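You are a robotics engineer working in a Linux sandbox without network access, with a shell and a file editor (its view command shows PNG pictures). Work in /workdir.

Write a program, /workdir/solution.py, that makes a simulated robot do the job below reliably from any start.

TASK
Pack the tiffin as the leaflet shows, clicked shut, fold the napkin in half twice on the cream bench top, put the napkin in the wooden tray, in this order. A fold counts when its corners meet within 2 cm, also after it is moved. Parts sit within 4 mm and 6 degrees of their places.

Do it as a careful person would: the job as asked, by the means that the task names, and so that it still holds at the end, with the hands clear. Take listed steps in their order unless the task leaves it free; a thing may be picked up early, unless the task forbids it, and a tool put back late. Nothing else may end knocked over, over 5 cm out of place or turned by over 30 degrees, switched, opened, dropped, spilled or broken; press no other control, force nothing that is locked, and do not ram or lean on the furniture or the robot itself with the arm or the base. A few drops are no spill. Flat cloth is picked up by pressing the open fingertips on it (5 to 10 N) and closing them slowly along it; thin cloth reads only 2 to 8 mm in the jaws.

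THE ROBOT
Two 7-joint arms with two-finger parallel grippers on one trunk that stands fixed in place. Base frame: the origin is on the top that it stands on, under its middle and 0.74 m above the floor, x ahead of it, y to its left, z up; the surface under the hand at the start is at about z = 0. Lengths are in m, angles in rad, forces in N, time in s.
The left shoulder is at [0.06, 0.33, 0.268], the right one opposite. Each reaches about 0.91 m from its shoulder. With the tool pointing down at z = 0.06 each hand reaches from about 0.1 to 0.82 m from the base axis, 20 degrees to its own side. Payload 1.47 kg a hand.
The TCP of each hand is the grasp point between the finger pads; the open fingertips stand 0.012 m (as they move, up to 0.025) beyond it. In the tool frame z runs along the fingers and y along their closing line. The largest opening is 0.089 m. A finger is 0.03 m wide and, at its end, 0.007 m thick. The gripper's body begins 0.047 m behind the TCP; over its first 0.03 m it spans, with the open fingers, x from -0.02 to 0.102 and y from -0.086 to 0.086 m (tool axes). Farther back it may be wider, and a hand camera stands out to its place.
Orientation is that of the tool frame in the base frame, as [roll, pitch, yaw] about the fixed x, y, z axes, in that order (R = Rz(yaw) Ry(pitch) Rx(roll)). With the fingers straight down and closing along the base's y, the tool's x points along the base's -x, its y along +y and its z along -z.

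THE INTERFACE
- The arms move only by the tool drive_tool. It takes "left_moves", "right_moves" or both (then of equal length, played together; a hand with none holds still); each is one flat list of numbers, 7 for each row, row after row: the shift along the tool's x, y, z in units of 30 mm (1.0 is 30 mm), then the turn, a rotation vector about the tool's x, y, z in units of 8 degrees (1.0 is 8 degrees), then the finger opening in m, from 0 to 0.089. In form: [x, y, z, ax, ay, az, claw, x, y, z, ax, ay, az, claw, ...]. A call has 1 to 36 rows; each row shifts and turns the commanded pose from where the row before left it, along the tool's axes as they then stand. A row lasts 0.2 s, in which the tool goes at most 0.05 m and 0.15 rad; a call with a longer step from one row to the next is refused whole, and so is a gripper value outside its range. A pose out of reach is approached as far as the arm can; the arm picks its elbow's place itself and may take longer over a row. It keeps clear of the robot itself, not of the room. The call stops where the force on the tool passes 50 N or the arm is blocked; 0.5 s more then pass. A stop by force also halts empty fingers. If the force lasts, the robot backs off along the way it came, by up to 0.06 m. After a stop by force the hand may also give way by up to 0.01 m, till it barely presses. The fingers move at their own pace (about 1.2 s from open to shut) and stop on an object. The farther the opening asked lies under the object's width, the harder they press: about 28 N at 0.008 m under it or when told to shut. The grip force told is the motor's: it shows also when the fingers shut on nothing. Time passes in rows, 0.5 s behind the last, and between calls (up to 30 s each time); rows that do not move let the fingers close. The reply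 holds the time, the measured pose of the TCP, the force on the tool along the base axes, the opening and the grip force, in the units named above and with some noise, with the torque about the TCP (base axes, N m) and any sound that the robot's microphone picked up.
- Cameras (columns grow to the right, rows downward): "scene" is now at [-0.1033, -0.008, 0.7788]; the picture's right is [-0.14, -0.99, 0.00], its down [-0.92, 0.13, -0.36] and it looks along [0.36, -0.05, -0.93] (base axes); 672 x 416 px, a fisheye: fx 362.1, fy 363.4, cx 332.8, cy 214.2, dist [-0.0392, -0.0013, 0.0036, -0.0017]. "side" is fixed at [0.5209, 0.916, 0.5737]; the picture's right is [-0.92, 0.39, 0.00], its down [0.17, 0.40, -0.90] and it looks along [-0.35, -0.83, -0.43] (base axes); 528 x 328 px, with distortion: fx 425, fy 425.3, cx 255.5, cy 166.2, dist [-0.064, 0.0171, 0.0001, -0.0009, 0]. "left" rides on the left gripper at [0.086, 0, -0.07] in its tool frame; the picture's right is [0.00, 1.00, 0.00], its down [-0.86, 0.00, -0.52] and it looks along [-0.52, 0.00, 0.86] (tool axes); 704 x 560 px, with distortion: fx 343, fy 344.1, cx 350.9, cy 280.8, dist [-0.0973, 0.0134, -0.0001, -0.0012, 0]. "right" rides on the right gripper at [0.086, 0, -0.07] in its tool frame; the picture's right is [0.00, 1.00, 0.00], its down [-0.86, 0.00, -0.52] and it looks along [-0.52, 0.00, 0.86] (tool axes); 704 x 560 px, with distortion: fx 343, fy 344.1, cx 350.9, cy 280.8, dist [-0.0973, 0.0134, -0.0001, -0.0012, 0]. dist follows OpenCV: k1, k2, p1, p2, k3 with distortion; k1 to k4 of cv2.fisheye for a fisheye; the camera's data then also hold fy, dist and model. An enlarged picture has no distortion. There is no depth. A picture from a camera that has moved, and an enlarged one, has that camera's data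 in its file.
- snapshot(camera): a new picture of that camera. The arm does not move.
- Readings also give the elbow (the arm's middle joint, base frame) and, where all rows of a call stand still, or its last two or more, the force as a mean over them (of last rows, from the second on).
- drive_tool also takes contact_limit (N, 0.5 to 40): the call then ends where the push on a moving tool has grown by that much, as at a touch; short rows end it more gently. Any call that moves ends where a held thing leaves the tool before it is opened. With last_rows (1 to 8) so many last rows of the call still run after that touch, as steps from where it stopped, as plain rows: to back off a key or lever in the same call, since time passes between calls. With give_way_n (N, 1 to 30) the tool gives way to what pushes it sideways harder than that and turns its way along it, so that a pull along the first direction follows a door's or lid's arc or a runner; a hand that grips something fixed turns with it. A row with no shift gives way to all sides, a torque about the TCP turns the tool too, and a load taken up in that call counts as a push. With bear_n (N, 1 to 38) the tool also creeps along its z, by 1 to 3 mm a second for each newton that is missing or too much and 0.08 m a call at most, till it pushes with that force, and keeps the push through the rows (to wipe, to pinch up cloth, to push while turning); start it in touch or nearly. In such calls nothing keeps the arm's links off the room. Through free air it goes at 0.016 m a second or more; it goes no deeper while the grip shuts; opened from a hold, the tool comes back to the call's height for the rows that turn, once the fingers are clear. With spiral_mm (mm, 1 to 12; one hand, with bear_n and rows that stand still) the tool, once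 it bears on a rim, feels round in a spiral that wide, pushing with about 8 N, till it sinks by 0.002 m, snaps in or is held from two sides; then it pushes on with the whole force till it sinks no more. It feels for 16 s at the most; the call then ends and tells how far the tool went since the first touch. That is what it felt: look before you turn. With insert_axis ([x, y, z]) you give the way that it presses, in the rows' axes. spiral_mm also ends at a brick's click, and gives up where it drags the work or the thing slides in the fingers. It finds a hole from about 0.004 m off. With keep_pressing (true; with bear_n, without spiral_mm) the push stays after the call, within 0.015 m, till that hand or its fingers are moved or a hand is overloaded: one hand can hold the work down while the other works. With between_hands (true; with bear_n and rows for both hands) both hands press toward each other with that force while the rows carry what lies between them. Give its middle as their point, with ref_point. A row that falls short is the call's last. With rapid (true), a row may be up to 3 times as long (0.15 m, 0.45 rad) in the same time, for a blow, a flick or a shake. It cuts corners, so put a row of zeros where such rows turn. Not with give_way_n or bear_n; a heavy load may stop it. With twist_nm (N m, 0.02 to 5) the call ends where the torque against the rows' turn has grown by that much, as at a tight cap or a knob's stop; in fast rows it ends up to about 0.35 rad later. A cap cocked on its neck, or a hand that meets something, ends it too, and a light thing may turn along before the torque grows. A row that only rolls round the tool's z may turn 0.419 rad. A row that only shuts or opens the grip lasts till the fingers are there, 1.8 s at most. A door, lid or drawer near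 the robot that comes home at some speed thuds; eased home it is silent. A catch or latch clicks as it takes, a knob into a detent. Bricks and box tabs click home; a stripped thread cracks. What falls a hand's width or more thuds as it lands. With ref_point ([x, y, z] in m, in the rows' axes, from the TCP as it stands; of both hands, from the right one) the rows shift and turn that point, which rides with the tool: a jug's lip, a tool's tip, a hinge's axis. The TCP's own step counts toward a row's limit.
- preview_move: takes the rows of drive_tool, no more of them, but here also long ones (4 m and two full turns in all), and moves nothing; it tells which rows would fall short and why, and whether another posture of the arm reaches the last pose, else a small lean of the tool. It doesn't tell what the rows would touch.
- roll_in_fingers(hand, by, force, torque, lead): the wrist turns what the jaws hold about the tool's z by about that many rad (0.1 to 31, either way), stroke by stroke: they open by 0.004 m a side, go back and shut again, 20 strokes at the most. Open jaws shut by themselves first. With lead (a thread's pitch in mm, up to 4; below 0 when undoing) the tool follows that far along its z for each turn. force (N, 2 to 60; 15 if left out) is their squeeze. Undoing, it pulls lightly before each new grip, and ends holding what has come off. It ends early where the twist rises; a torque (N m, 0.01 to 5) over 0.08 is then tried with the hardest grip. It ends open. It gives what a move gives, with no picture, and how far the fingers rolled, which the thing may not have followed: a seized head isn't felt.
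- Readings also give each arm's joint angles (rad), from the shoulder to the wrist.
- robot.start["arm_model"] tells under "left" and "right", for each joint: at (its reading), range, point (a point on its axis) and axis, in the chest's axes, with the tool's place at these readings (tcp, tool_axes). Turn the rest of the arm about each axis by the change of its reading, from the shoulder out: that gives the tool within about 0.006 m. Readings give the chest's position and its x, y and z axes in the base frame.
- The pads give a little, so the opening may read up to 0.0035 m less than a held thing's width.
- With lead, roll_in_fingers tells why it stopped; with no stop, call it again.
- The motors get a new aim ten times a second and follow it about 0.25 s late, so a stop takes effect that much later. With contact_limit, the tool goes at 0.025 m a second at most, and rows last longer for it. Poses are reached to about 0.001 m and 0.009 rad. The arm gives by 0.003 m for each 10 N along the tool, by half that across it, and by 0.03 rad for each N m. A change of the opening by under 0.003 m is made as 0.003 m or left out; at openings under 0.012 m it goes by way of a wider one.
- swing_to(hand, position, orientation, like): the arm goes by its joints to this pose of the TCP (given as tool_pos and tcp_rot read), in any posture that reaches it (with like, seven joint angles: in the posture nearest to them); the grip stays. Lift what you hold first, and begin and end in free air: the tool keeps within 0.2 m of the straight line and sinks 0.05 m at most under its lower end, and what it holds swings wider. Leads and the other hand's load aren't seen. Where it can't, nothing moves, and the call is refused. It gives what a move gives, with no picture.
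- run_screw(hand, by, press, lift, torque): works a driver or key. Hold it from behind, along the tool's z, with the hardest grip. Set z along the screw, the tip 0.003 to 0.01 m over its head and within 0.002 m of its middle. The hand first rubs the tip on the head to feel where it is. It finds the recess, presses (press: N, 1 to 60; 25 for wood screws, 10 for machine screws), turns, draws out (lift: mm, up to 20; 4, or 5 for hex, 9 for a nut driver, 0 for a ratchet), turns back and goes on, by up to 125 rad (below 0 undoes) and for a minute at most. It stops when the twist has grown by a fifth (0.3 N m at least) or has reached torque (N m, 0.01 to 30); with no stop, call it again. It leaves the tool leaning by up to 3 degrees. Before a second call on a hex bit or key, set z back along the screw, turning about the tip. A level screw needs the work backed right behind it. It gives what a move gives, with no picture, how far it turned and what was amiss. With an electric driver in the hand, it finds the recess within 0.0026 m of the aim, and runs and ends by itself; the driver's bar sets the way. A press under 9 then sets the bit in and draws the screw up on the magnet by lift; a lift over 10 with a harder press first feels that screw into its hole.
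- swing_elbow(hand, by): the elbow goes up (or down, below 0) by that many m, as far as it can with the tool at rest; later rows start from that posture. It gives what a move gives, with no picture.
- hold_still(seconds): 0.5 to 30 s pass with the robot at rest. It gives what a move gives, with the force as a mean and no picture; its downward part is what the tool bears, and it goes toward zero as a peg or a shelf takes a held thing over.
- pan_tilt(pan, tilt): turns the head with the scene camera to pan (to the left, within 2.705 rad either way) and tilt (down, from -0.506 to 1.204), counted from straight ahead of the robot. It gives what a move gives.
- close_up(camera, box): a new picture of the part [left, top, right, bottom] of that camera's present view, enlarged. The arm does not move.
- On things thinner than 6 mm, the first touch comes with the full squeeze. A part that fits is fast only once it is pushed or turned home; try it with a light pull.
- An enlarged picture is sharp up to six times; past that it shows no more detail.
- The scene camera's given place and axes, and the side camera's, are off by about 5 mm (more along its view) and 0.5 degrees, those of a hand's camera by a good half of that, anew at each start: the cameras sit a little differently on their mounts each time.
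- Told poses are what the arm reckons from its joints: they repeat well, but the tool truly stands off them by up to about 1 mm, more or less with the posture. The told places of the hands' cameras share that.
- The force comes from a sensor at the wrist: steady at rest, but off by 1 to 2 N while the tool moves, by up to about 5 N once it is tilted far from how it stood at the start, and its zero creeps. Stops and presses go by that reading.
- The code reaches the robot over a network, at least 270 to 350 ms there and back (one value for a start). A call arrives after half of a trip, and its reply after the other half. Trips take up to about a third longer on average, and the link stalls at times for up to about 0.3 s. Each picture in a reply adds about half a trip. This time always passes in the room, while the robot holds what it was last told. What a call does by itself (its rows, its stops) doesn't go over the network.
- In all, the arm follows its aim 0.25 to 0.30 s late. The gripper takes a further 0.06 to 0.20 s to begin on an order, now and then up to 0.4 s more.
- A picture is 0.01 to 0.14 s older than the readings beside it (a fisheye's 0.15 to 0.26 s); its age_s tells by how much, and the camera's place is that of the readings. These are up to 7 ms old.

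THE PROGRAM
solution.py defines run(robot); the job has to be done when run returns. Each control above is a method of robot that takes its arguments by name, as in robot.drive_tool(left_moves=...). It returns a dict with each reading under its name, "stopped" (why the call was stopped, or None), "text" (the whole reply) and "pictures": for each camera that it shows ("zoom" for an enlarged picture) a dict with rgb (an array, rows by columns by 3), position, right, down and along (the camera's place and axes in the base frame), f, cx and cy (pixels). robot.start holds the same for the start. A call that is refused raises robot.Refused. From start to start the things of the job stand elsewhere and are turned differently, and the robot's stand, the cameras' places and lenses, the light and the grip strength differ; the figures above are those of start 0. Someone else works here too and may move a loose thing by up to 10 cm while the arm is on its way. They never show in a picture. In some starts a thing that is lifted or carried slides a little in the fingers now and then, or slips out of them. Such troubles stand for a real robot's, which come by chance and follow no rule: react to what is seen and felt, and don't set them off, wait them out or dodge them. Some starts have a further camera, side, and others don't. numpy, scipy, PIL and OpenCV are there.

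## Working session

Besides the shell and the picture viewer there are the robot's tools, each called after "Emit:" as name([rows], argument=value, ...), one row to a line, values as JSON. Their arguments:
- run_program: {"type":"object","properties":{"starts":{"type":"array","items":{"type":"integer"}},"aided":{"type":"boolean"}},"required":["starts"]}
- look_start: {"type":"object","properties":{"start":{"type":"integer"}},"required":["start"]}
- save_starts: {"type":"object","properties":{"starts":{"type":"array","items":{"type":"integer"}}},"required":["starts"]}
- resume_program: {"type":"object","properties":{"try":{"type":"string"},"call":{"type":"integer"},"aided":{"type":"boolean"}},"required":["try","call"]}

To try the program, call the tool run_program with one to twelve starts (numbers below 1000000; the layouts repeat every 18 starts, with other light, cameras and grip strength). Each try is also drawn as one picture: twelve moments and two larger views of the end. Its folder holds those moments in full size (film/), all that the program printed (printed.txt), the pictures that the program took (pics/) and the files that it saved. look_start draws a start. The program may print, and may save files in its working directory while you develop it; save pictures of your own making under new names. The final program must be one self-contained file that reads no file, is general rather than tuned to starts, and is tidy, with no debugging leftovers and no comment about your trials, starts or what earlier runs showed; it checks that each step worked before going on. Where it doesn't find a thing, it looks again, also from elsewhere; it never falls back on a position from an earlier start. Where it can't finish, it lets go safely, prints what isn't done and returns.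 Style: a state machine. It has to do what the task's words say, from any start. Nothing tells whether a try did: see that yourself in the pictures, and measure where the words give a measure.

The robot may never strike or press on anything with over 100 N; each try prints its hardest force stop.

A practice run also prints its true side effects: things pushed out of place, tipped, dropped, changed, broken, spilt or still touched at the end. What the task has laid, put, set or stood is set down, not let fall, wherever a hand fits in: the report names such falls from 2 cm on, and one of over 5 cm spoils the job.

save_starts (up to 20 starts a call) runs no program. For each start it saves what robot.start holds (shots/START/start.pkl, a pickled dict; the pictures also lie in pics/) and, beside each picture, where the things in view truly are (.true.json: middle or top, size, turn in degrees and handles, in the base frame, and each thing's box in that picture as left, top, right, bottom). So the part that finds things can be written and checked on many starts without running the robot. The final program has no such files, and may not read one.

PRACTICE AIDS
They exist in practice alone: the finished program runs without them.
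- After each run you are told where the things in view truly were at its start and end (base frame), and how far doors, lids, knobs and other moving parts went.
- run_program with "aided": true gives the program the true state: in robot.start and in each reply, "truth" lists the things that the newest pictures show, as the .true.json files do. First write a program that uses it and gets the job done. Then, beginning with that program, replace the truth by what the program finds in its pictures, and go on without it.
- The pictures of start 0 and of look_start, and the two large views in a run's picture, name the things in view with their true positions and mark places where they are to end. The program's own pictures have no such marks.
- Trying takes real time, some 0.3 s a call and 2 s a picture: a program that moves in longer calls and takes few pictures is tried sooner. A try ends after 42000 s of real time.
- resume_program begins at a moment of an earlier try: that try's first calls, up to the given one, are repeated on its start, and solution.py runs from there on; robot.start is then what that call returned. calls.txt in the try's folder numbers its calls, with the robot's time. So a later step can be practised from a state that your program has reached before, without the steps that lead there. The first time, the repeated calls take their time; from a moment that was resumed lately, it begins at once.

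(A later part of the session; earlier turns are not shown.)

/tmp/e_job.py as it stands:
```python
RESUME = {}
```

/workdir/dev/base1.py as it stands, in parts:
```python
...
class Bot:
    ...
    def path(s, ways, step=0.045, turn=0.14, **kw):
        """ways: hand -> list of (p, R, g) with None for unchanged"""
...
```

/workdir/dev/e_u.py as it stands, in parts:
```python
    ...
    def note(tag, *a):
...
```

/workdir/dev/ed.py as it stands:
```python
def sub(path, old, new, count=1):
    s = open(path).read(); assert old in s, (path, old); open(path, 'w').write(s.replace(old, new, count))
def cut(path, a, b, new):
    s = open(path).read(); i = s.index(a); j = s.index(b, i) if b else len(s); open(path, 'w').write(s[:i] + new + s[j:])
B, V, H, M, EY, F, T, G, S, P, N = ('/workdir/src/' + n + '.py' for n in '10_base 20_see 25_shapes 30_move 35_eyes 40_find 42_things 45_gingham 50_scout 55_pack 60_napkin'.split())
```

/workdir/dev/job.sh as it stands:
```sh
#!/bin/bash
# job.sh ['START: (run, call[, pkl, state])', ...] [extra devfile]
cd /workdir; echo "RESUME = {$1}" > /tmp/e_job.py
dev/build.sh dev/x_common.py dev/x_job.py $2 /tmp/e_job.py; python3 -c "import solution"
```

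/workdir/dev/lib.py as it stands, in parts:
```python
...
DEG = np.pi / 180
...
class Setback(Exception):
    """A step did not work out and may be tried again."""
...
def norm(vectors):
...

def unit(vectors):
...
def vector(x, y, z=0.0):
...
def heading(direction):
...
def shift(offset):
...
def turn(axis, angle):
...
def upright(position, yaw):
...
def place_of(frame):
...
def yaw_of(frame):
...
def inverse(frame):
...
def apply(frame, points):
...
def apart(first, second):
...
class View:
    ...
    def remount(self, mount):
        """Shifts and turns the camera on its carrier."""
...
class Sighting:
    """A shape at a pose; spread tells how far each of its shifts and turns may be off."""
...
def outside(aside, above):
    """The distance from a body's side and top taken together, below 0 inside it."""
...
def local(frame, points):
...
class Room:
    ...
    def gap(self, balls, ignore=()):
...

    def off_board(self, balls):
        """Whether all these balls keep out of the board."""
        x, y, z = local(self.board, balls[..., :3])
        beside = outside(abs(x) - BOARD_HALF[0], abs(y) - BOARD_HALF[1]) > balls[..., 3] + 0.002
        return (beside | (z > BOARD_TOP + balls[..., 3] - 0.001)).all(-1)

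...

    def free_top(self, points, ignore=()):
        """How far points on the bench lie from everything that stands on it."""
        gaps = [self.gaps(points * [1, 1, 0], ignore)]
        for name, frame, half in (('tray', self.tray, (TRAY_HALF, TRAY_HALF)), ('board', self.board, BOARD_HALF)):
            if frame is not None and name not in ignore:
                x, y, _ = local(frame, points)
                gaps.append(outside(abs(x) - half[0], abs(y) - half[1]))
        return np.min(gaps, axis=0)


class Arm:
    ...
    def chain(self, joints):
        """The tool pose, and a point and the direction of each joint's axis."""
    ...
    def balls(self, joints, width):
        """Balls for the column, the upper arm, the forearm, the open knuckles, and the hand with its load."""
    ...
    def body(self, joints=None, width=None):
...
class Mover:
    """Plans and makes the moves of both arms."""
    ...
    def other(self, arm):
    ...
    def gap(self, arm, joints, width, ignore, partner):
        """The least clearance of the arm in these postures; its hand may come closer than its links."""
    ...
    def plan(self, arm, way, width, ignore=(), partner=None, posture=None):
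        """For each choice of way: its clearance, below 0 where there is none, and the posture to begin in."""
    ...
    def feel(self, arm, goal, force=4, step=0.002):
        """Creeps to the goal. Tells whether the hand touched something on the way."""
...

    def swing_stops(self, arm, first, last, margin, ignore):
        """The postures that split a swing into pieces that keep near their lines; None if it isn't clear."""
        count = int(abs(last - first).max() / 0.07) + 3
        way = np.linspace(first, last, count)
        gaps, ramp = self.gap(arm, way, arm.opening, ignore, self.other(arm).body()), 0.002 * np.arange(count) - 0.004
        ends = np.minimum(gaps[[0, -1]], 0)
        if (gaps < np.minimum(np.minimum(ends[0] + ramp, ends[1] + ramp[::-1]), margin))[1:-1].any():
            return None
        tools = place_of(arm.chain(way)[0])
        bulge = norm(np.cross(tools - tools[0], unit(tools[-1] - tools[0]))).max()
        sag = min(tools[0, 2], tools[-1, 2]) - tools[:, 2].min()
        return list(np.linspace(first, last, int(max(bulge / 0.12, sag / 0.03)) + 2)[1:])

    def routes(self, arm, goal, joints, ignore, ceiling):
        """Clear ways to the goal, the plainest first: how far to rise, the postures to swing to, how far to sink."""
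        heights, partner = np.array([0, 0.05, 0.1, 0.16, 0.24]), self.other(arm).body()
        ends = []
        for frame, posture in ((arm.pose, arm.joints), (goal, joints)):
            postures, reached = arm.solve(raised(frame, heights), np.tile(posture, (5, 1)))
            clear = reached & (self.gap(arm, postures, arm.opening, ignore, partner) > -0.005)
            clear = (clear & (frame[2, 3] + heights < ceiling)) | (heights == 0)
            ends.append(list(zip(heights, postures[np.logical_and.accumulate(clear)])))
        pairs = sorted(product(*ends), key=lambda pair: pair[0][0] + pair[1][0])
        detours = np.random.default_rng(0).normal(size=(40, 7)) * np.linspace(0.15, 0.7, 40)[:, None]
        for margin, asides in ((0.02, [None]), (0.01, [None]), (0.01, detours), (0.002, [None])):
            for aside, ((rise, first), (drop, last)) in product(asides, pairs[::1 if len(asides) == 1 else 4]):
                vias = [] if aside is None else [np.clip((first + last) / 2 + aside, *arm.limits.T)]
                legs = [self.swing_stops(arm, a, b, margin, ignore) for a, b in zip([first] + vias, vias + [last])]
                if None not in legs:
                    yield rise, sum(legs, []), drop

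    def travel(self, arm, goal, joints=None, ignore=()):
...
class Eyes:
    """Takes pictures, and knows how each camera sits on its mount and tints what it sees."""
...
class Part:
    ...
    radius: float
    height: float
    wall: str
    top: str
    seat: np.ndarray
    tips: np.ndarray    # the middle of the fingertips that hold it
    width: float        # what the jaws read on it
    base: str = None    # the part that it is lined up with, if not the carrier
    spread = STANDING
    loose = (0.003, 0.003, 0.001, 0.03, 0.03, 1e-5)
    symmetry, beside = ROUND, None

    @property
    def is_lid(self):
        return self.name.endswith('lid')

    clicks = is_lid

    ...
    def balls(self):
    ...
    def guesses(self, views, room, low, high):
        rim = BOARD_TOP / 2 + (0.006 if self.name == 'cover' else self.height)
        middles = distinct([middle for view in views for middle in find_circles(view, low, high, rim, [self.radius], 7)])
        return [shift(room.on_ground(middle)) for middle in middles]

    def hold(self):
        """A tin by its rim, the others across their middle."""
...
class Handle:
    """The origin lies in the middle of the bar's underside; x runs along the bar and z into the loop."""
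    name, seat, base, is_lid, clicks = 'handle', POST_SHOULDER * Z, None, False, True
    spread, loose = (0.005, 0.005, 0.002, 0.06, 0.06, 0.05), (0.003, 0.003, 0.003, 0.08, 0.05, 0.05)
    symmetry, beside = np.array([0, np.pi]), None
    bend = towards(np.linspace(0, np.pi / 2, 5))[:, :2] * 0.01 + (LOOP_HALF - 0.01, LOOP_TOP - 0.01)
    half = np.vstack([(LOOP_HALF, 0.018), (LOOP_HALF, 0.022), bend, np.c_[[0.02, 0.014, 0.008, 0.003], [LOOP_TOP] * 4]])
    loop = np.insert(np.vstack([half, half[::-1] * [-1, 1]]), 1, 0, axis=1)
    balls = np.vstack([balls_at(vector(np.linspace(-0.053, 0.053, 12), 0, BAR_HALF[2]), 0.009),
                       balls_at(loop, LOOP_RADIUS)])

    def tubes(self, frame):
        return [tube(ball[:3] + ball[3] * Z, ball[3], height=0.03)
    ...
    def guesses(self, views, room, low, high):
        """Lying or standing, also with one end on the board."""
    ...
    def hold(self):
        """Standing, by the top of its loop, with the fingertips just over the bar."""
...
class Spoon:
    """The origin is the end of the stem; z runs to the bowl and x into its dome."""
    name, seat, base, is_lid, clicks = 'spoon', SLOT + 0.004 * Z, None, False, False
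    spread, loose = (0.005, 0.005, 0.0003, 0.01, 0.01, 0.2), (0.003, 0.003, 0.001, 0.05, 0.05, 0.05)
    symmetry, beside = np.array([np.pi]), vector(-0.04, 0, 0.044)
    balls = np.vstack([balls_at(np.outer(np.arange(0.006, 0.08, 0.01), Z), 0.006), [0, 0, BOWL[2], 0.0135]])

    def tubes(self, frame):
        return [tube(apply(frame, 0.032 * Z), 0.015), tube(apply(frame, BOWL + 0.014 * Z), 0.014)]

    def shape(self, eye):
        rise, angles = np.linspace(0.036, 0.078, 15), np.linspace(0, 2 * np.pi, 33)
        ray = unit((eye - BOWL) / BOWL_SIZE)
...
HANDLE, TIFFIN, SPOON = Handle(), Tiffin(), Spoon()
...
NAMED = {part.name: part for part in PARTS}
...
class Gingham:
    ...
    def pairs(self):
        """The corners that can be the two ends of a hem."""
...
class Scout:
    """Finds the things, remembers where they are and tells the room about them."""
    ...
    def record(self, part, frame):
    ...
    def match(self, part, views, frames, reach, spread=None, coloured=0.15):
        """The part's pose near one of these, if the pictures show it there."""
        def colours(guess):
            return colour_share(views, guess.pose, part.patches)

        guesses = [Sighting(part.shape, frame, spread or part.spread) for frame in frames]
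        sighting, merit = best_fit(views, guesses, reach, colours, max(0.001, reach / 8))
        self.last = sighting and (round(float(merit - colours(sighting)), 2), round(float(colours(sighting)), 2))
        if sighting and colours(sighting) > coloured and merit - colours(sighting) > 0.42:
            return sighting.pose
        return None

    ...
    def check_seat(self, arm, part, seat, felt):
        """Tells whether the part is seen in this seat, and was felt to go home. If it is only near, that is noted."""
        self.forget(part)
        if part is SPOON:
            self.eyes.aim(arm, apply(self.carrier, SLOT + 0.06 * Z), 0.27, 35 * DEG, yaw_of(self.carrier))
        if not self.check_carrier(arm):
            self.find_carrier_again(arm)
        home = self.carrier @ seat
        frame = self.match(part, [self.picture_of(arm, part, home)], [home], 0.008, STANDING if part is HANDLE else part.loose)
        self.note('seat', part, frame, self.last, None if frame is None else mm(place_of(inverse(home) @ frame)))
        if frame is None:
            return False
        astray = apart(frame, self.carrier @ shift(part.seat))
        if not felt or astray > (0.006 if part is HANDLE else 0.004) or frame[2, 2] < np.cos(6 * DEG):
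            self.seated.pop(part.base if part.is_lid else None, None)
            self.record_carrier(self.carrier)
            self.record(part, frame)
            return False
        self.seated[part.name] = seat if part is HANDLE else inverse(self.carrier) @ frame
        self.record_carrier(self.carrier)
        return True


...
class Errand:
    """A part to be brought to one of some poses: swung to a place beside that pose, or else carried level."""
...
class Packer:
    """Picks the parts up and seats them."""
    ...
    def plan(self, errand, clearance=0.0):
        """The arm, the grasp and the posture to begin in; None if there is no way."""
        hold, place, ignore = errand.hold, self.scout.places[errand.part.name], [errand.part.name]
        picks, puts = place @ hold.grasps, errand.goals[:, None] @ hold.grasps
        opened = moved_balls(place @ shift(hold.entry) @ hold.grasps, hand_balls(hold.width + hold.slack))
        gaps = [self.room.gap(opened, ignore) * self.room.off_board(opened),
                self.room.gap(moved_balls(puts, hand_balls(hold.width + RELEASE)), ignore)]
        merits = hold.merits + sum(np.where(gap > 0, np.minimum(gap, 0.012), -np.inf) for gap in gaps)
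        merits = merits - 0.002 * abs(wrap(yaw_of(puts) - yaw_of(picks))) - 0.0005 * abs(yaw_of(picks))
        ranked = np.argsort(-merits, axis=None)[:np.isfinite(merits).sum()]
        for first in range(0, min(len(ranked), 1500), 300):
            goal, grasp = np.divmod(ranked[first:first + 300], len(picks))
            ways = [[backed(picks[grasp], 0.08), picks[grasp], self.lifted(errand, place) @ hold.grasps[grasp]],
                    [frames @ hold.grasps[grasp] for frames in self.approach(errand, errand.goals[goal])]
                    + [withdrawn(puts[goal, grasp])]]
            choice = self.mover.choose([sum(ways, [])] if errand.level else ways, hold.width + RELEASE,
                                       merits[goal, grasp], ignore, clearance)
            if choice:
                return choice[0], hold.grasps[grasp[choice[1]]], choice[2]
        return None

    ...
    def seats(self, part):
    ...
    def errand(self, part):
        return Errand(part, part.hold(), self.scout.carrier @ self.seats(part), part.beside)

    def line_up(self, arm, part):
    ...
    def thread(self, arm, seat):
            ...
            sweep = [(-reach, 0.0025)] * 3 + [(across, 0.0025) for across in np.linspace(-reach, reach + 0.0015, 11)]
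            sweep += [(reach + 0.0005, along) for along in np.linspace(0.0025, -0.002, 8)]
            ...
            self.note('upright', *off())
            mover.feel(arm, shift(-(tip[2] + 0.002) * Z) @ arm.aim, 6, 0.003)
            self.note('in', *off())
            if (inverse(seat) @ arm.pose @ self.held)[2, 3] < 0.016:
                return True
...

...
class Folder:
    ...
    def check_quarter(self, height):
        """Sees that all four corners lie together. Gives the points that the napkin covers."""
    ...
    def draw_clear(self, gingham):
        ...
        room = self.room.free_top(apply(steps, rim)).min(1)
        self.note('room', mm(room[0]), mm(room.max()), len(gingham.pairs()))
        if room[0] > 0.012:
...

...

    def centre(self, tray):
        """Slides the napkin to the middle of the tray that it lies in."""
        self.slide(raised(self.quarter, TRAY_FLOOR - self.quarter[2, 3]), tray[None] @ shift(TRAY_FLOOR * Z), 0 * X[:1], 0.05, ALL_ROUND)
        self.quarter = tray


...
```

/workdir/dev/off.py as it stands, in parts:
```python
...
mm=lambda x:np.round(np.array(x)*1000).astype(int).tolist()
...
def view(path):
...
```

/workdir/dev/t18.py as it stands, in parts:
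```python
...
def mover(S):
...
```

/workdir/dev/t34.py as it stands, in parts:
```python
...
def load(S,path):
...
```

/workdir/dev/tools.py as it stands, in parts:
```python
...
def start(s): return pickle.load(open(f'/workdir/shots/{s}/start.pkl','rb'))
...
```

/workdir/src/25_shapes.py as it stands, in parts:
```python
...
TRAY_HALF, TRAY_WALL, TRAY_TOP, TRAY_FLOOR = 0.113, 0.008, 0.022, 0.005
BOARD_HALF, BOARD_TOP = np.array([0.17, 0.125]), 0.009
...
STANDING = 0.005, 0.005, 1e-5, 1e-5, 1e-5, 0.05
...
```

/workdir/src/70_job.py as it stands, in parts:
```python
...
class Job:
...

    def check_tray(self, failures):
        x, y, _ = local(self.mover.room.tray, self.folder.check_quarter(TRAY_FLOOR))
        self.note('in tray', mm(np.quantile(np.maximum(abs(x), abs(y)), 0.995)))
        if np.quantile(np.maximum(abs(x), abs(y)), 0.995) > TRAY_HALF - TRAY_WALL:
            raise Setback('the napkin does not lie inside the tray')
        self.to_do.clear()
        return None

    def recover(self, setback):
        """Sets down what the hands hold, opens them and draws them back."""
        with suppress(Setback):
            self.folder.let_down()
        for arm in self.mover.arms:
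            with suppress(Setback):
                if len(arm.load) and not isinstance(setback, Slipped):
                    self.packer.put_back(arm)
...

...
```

```bash
cd /workdir && for s in 1 17 10 2 6; do echo == $s; grep -v REFUSED runs/096_start$s/log.txt | sed -n '/STATE park/,/PACKED spoon/p' | grep "grip\|touch\|swept\|upright\| in \|seat\|check" | tail -9 | cut -d' ' -f2- | tr '\n' ';' | sed 's/  */ /g'; echo; done; grep -n "SLOT\|BOWL" src/25_shapes.py | head
```

```text
== 1
grip 0.0023 [-1.8 -0.2 -0.1] [-2.9 0.4 0.3];check ([0, -2], -0.5) 0.69;check ([0, -2], -0.5) 0.79 [0. 0.1 0. ];touch [-2.7 -2. 29.7] [0.8 0. 0.8] 64;swept [ 1.7 -2.4 26.5] [ 1.2 -7. 4.6];upright [ 1.5 -0.1 25.4] [ 1. -4.8 0.6];in [ 1. -0.2 15.1] [ 0.8 -4. -0.1];check ([0, -1], 0.6) 0.61;seat spoon [3, 0, -3] (0.83, 1.0) [2, 1, 0] true [-5, 4, 54] 5;
== 17
grip 0.0024 [-0.7 0.4 0.1] [-1.8 -0.3 1.1];check ([-1, 0], -0.3) 0.63;check ([-1, 0], -0.3) 0.66 [-0.2 0.1 0. ];touch [-1.9 -2.1 33. ] [ 0.8 -0.1 1.2] 64;swept [ 1.2 -1.2 27.2] [-1.9 -4.1 3.9];upright [ 1.2 -0.1 25.6] [-1.9 -1.9 -1.1];in [ 1. 0.1 11.9] [-0.9 -2. 0.7];check ([-1, 0], 0.3) 0.6;seat spoon [3, -1, -3] (0.83, 1.0) [2, 1, 0] true [-5, 3, 54] 5;
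== 10
grip 0.0023 [-0.3 0.1 0.4] [-1.5 0.5 -0.1];check ([1, 0], -0.6) 0.6;check ([1, 0], -0.6) 0.67 [-0.1 -0. 0. ];touch [-2.3 -2.1 35.4] [1.1 0.5 0.3] 64;swept [ 1.2 -0.2 26.1] [ 0.8 -3.3 1.4];upright [ 1.3 1.4 25.7] [ 0.3 0.8 -0.3];in [1.1 1.3 3.2] [0.2 0.8 0.8];check ([1, -1], 0.1) 0.53;seat spoon [0, 0, -2] (0.88, 1.0) [1, 1, 0] true [-5, -2, 53] 2;
== 2
grip 0.0023 [-0.9 -0. 0.6] [-2.7 -0.4 0.1];check ([0, 0], -0.3) 0.67;check ([0, 0], -0.3) 0.68 [-0.2 0.1 0. ];touch [-1.6 -1.9 34.4] [-0.1 -0.4 0.7] 64;swept [ 2.1 -0.1 24.6] [-0.1 -3.6 1.4];upright [ 2.5 1.6 23.8] [-0.1 -0.1 -0.1];in [2.4 1.6 2. ] [-0.6 -0.2 0.9];check ([0, 0], -0.1) 0.59;seat spoon [0, 0, -1] (0.82, 1.0) [0, 1, 0] true [-5, -1, 53] 1;
== 6
grip 0.0025 [-1.1 0.1 -0. ] [-4.5 -3.7 -1. ];check ([-2, 0], -0.3) 0.6;check ([-2, 1], -0.3) 0.6 [ 0.4 -0.4 0. ];touch [-1.6 2.3 36. ] [-0.8 -3.8 -0.6] 74;swept [ 1.2 -1.2 31.9] [-3.6 -3.4 -0.8];upright [ 1.5 -1.5 32.4] [-3.3 -3.5 -1.1];in [ 1. -1.4 3.8] [-1.3 -4.1 -0.7];check ([-1, 0], -0.5) 0.64;seat spoon [3, -1, -2] (0.91, 1.0) [1, -1, 0] true [-4, 0, 53] 1;
9:SALT_RING, SLOT, SLOT_TOP = vector(0, -0.0785), vector(0.0744, 0), 0.035
10:FOOTPRINT = np.vstack([circle(0.058, 0 * Z), circle(0.023, SALT_RING), circle(0.012, SLOT)])[:, :3]
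14:BOWL, BOWL_SIZE, HOLDER = 0.093 * Z, np.array([0.0104, 0.0135, 0.0135]), vector(-0.1475, 0.095, 0.013)
54:    return np.vstack([rectangle(SLOT + SLOT_TOP * Z, *size) for size in ((0.0055, 0.011, 5), (0.0017, 0.007, 4))])
```

```bash
cd /workdir && PYTHONPATH=dev python3 - <<'E'
from ed import *
cut(M,"    def swing_stops(self","    def routes(self",'''    def swing_stops(self, arm, postures, margin, ignore):
        """The postures that split a swing through these into pieces that keep near their lines; None if it isn't clear."""
        legs = [np.linspace(first, last, int(abs(last - first).max() / 0.07) + 3) for first, last in zip(postures, postures[1:])]
        way = np.vstack(legs)
        hand, ramp = arm.balls(way, arm.opening)[-1], 0.002 * np.arange(len(way)) - 0.004
        gaps = np.minimum(self.gap(arm, way, arm.opening, ignore, self.other(arm).body()), hand[..., 2].min(1) - 0.055)
        ends = np.minimum(gaps[[0, -1]], 0)
        if (gaps < np.minimum(np.minimum(ends[0] + ramp, ends[1] + ramp[::-1]), margin))[1:-1].any():
            return None
        stops = []
        for leg in legs:
            tools = place_of(arm.chain(leg)[0])
            bulge = norm(np.cross(tools - tools[0], unit(tools[-1] - tools[0]))).max()
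            sag = min(tools[0, 2], tools[-1, 2]) - tools[:, 2].min()
            stops += list(np.linspace(leg[0], leg[-1], int(max(bulge / 0.12, sag / 0.03)) + 2)[1:])
        return stops

''')
sub(M,'''                legs = [self.swing_stops(arm, a, b, margin, ignore) for a, b in zip([first] + vias, vias + [last])]
                if None not in legs:
                    yield rise, sum(legs, []), drop
''','''                stops = self.swing_stops(arm, [first, *vias, last], margin, ignore)
                if stops:
                    yield rise, stops, drop
''')
cut(M,"    def off_board(self","    def free_top(self",'''    def off_ground(self, balls):
        """Whether all these balls keep out of the bench and the board."""
        x, y, z = local(self.board, balls[..., :3])
        beside = outside(abs(x) - BOARD_HALF[0], abs(y) - BOARD_HALF[1]) > balls[..., 3] + 0.002
        return (z - balls[..., 3] > np.where(beside, -0.002, BOARD_TOP - 0.001)).all(-1)

    def on_ground(self, point):
        """The point set down on the board or on the bench."""
        on_board = self.board is not None and (abs(local(self.board, point)[:2]) < BOARD_HALF).all()
        return vector(point[0], point[1], BOARD_TOP * on_board)

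    def stances(self, point, radius):
        """The poses in which a round thing can stand at this point: level, or tilted over the edge of the board."""
        spot = local(self.board, point)[:2]
        off = np.sign(spot) * np.maximum(abs(spot) - BOARD_HALF + 0.005, 0)
        level = [shift(self.on_ground(point))]
        if not 0 < norm(off) < radius + 0.005:
            return level
        tilt = np.arcsin(BOARD_TOP / (radius + max(norm(off) - 0.005, 0)))
        return level + [upright((*point[:2], radius * np.sin(tilt)), yaw_of(self.board) + heading(off)) @ turn(Y, tilt)]

''')
sub(P,"self.room.off_board(opened)","self.room.off_ground(opened)")
sub(T,"        return [shift(room.on_ground(middle)) for middle in middles]","        return [frame for middle in middles for frame in room.stances(middle, self.radius)]")
sub(S,"        guesses = [Sighting(part.shape, frame, spread or part.spread) for frame in frames]","        guesses = [Sighting(part.shape, frame, spread or (part.spread if frame[2, 2] > 0.999 else part.tilted))\n                   for frame in frames]")
sub(T,"    spread = STANDING\n","    spread, tilted = STANDING, (0.005, 0.005, 0.001, 0.06, 0.06, 1e-5)\n")
sub(T,"    spread, loose = (0.005, 0.005, 0.002, 0.06, 0.06, 0.05), (0.003, 0.003, 0.003, 0.08, 0.05, 0.05)\n","    spread = tilted = 0.005, 0.005, 0.002, 0.06, 0.06, 0.05\n    loose = 0.003, 0.003, 0.003, 0.08, 0.05, 0.05\n")
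sub(T,"    spread, loose = (0.005, 0.005, 0.0003, 0.01, 0.01, 0.2), (0.003, 0.003, 0.001, 0.05, 0.05, 0.05)\n","    spread = 0.005, 0.005, 0.0003, 0.01, 0.01, 0.2\n    loose = tilted = 0.003, 0.003, 0.001, 0.05, 0.05, 0.05\n")
sub(S,"None if frame is None else mm(place_of(inverse(home) @ frame)))","None if frame is None else (mm(place_of(inverse(home) @ frame)), round(np.arccos(min(frame[2, 2], 1)) / DEG)))")
sub(S,'''        if not felt or astray > (0.006 if part is HANDLE else 0.004) or''','''        if not felt or astray > {'handle': 0.006, 'pickle pot': 0.007}.get(part.name, 0.004) or''')
sub(P,'''        return Errand(part, part.hold(), self.scout.carrier @ self.seats(part), part.beside)
''','''        hold = replace(part.hold(), slack=0.008) if part.name in self.tried else part.hold()
        return Errand(part, hold, self.scout.carrier @ self.seats(part), part.beside)
''')
sub(P,'''            mover.feel(arm, shift(-(tip[2] + 0.002) * Z) @ arm.aim, 6, 0.003)
            self.note('in', *off())
''','''            bottom = shift(-(tip[2] + 0.002) * Z) @ arm.aim
            mover.feel(arm, bottom, 6, 0.003)
            self.note('in', *off())
            if 0.007 < apart(arm.pose, bottom) < mouth - 0.005:
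                mover.feel(arm, bottom, 15, 0.002)
                self.note('in', *off())
''')
J='src/70_job.py'
cut(J,"    def check_tray(self","    def recover(self",'''    def check_tray(self, failures):
        tray = self.mover.room.tray
        for _ in range(3):
            x, y, _ = local(tray, self.folder.check_quarter(TRAY_FLOOR))
            extent = np.quantile(np.maximum(abs(x), abs(y)), 0.995)
            self.note('in tray', mm(extent))
            if extent < TRAY_HALF - TRAY_WALL - 0.008:
                self.to_do.clear()
                return None
            if apart(self.folder.quarter, tray) > 0.07:
                return self.stow
            self.folder.centre(tray)
        raise Setback('the napkin does not lie inside the tray')

''')
sub(N,"    def centre(self, tray):\n        \"\"\"Slides the napkin to the middle of the tray that it lies in.\"\"\"\n","    def centre(self, tray):\n        \"\"\"Slides the napkin to the middle of the tray that it lies in.\"\"\"\n        tray = tray @ turn(Z, np.round(yaw_of(inverse(tray) @ self.quarter) / (np.pi / 2)) * np.pi / 2)\n")
E
grep -n "TRAY_HALF, \|TRAY_WALL" src/25_shapes.py; dev/job.sh; python3 dev/t69.py | tail -14 | cut -c1-150; cat > dev/t70.py <<'E'
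import sys; sys.path.insert(0,'dev')
from off import *
import pickle
d=pickle.load(open(sorted(glob.glob('runs/096_start7/st_*.pkl'),key=lambda p:int(p.split('_')[-1][:-4]))[-1],'rb'))
class R: start=pickle.load(open('shots/7/start.pkl','rb'))
m=Mover(R); e=Eyes(m); k=Scout(m,e); p=Packer(m,e,k); m.room.__dict__.update(d['room']); k.carrier,k.places,k.seated=d['carrier'],d['places'],d['seated']; p.note=k.note=print
part=NAMED['salt lid']; pics=sorted(glob.glob('runs/096_start7/pics/*.png')); L=[q for q in pics if 'left' in q][-3:]; Zs=[q for q in pics if 'zoom' in q][-3:]
def v(q):
    w=view(q); w.remount(d['mounts']['left']); w.white=d['whites']['left']; return w
views=[v(q) for q in L]; b=place_of(m.room.board)
fr=part.guesses(views,m.room,b-0.33,b+0.33); f=k.match(part,views,fr,0.01,coloured=0.55); sh=lambda f:(mm(apply(f,0.0065*Z)),round(np.arccos(f[2,2])/DEG),k.last)
print(len(fr),sh(f))
for q in Zs: g=k.match(part,[v(q)],[f],0.008); print(q,g is not None and sh(g),k.last)
k.record(part,f); m.right.joints=m.resting[m.right]; pl=p.plan(p.errand(part)); print(pl[0].name,np.round(f@pl[1],2))
E
python3 dev/t70.py
```

```text
6:TRAY_HALF, TRAY_WALL, TRAY_TOP, TRAY_FLOOR = 0.113, 0.008, 0.022, 0.005
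50:    return straight_sides(TRAY_HALF, TRAY_HALF, TRAY_TOP)
UNKNOWN max line 2366
   [-0.883 -0.157 -0.351  2.425 -2.202 -0.192 -0.61 ] [[127, 514, 165], [162, 551, 166], [197, 588, 170], [229, 623, 177], [258, 656, 185], [283, 688,
   [-0.464  0.036 -0.442  2.24  -1.485  0.511  0.531] [[305, 717, 205], [323, 742, 214], [338, 765, 222], [348, 783, 228], [356, 796, 232], [362, 804,
   [-0.044  0.23  -0.534  2.054 -0.768  1.213  1.672] [[365, 807, 231], [366, 804, 228], [366, 796, 223], [365, 781, 216], [364, 760, 208], [362, 734,
   [ 0.376  0.424 -0.626  1.869 -0.051  1.916  2.813] [[361, 701, 192], [359, 664, 186], [358, 622, 181], [357, 577, 178], [355, 528, 178], [353, 477,
0.16 0.05
   [-0.9   -0.201 -0.302  2.347 -2.21  -0.365 -0.541] [[127, 514, 225], [168, 547, 225], [209, 579, 228], [247, 610, 234], [282, 639, 242], [314, 667,
   [-0.482  0.036 -0.401  2.201 -1.477  0.357  0.576] [[341, 694, 258], [364, 718, 263], [382, 740, 267], [397, 759, 267], [407, 774, 265], [414, 784,
   [-0.065  0.273 -0.5    2.055 -0.744  1.078  1.693] [[417, 789, 250], [418, 789, 238], [417, 783, 225], [413, 770, 210], [408, 752, 195], [402, 727,
   [ 0.353  0.51  -0.598  1.909 -0.011  1.8    2.81 ] [[395, 696, 166], [388, 660, 154], [380, 620, 144], [373, 575, 137], [365, 527, 134], [358, 477,
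0.1 0.16
   [-0.876 -0.177 -0.358  2.405 -2.212 -0.155 -0.612] [[127, 514, 165], [162, 555, 167], [196, 594, 173], [228, 632, 183], [256, 668, 195], [281, 702,
   [-0.45  -0.002 -0.458  2.2   -1.505  0.585  0.528] [[302, 733, 223], [319, 760, 237], [332, 783, 249], [342, 802, 259], [349, 815, 267], [353, 824,
   [-0.023  0.172 -0.557  1.994 -0.799  1.324  1.667] [[355, 826, 274], [356, 823, 273], [356, 813, 269], [355, 797, 264], [354, 774, 257], [354, 746,
   [ 0.403  0.347 -0.657  1.789 -0.092  2.064  2.806] [[354, 712, 243], [354, 673, 237], [354, 629, 233], [354, 581, 231], [354, 531, 233], [353, 478,
15 ([236, 345, 13], 23, (0.82, 1.0))
runs/096_start7/pics/299_zoom.png ([236, 346, 14], 23, (0.71, 1.0)) (0.71, 1.0)
runs/096_start7/pics/316_zoom.png ([236, 346, 14], 23, (0.77, 1.0)) (0.77, 1.0)
runs/096_start7/pics/334_zoom.png ([236, 346, 14], 24, (0.78, 1.0)) (0.78, 1.0)
left [[ 0.95  0.25 -0.19  0.24]
 [ 0.3  -0.89  0.34  0.34]
 [-0.08 -0.38 -0.92  0.03]
 [ 0.    0.    0.    1.  ]]
```

```bash
cd /workdir && PYTHONPATH=dev python3 - <<'E'
from ed import *
sub('src/70_job.py','''            if apart(self.folder.quarter, tray) > 0.07:
                return self.stow
''','')
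sub(N,"self.note('room', mm(room[0]), mm(room.max()), len(gingham.pairs()))","self.note('room', mm(room[0]), mm(max(room)), len(gingham.pairs()))")
E
dev/job.sh
```

```text
(no output)
```

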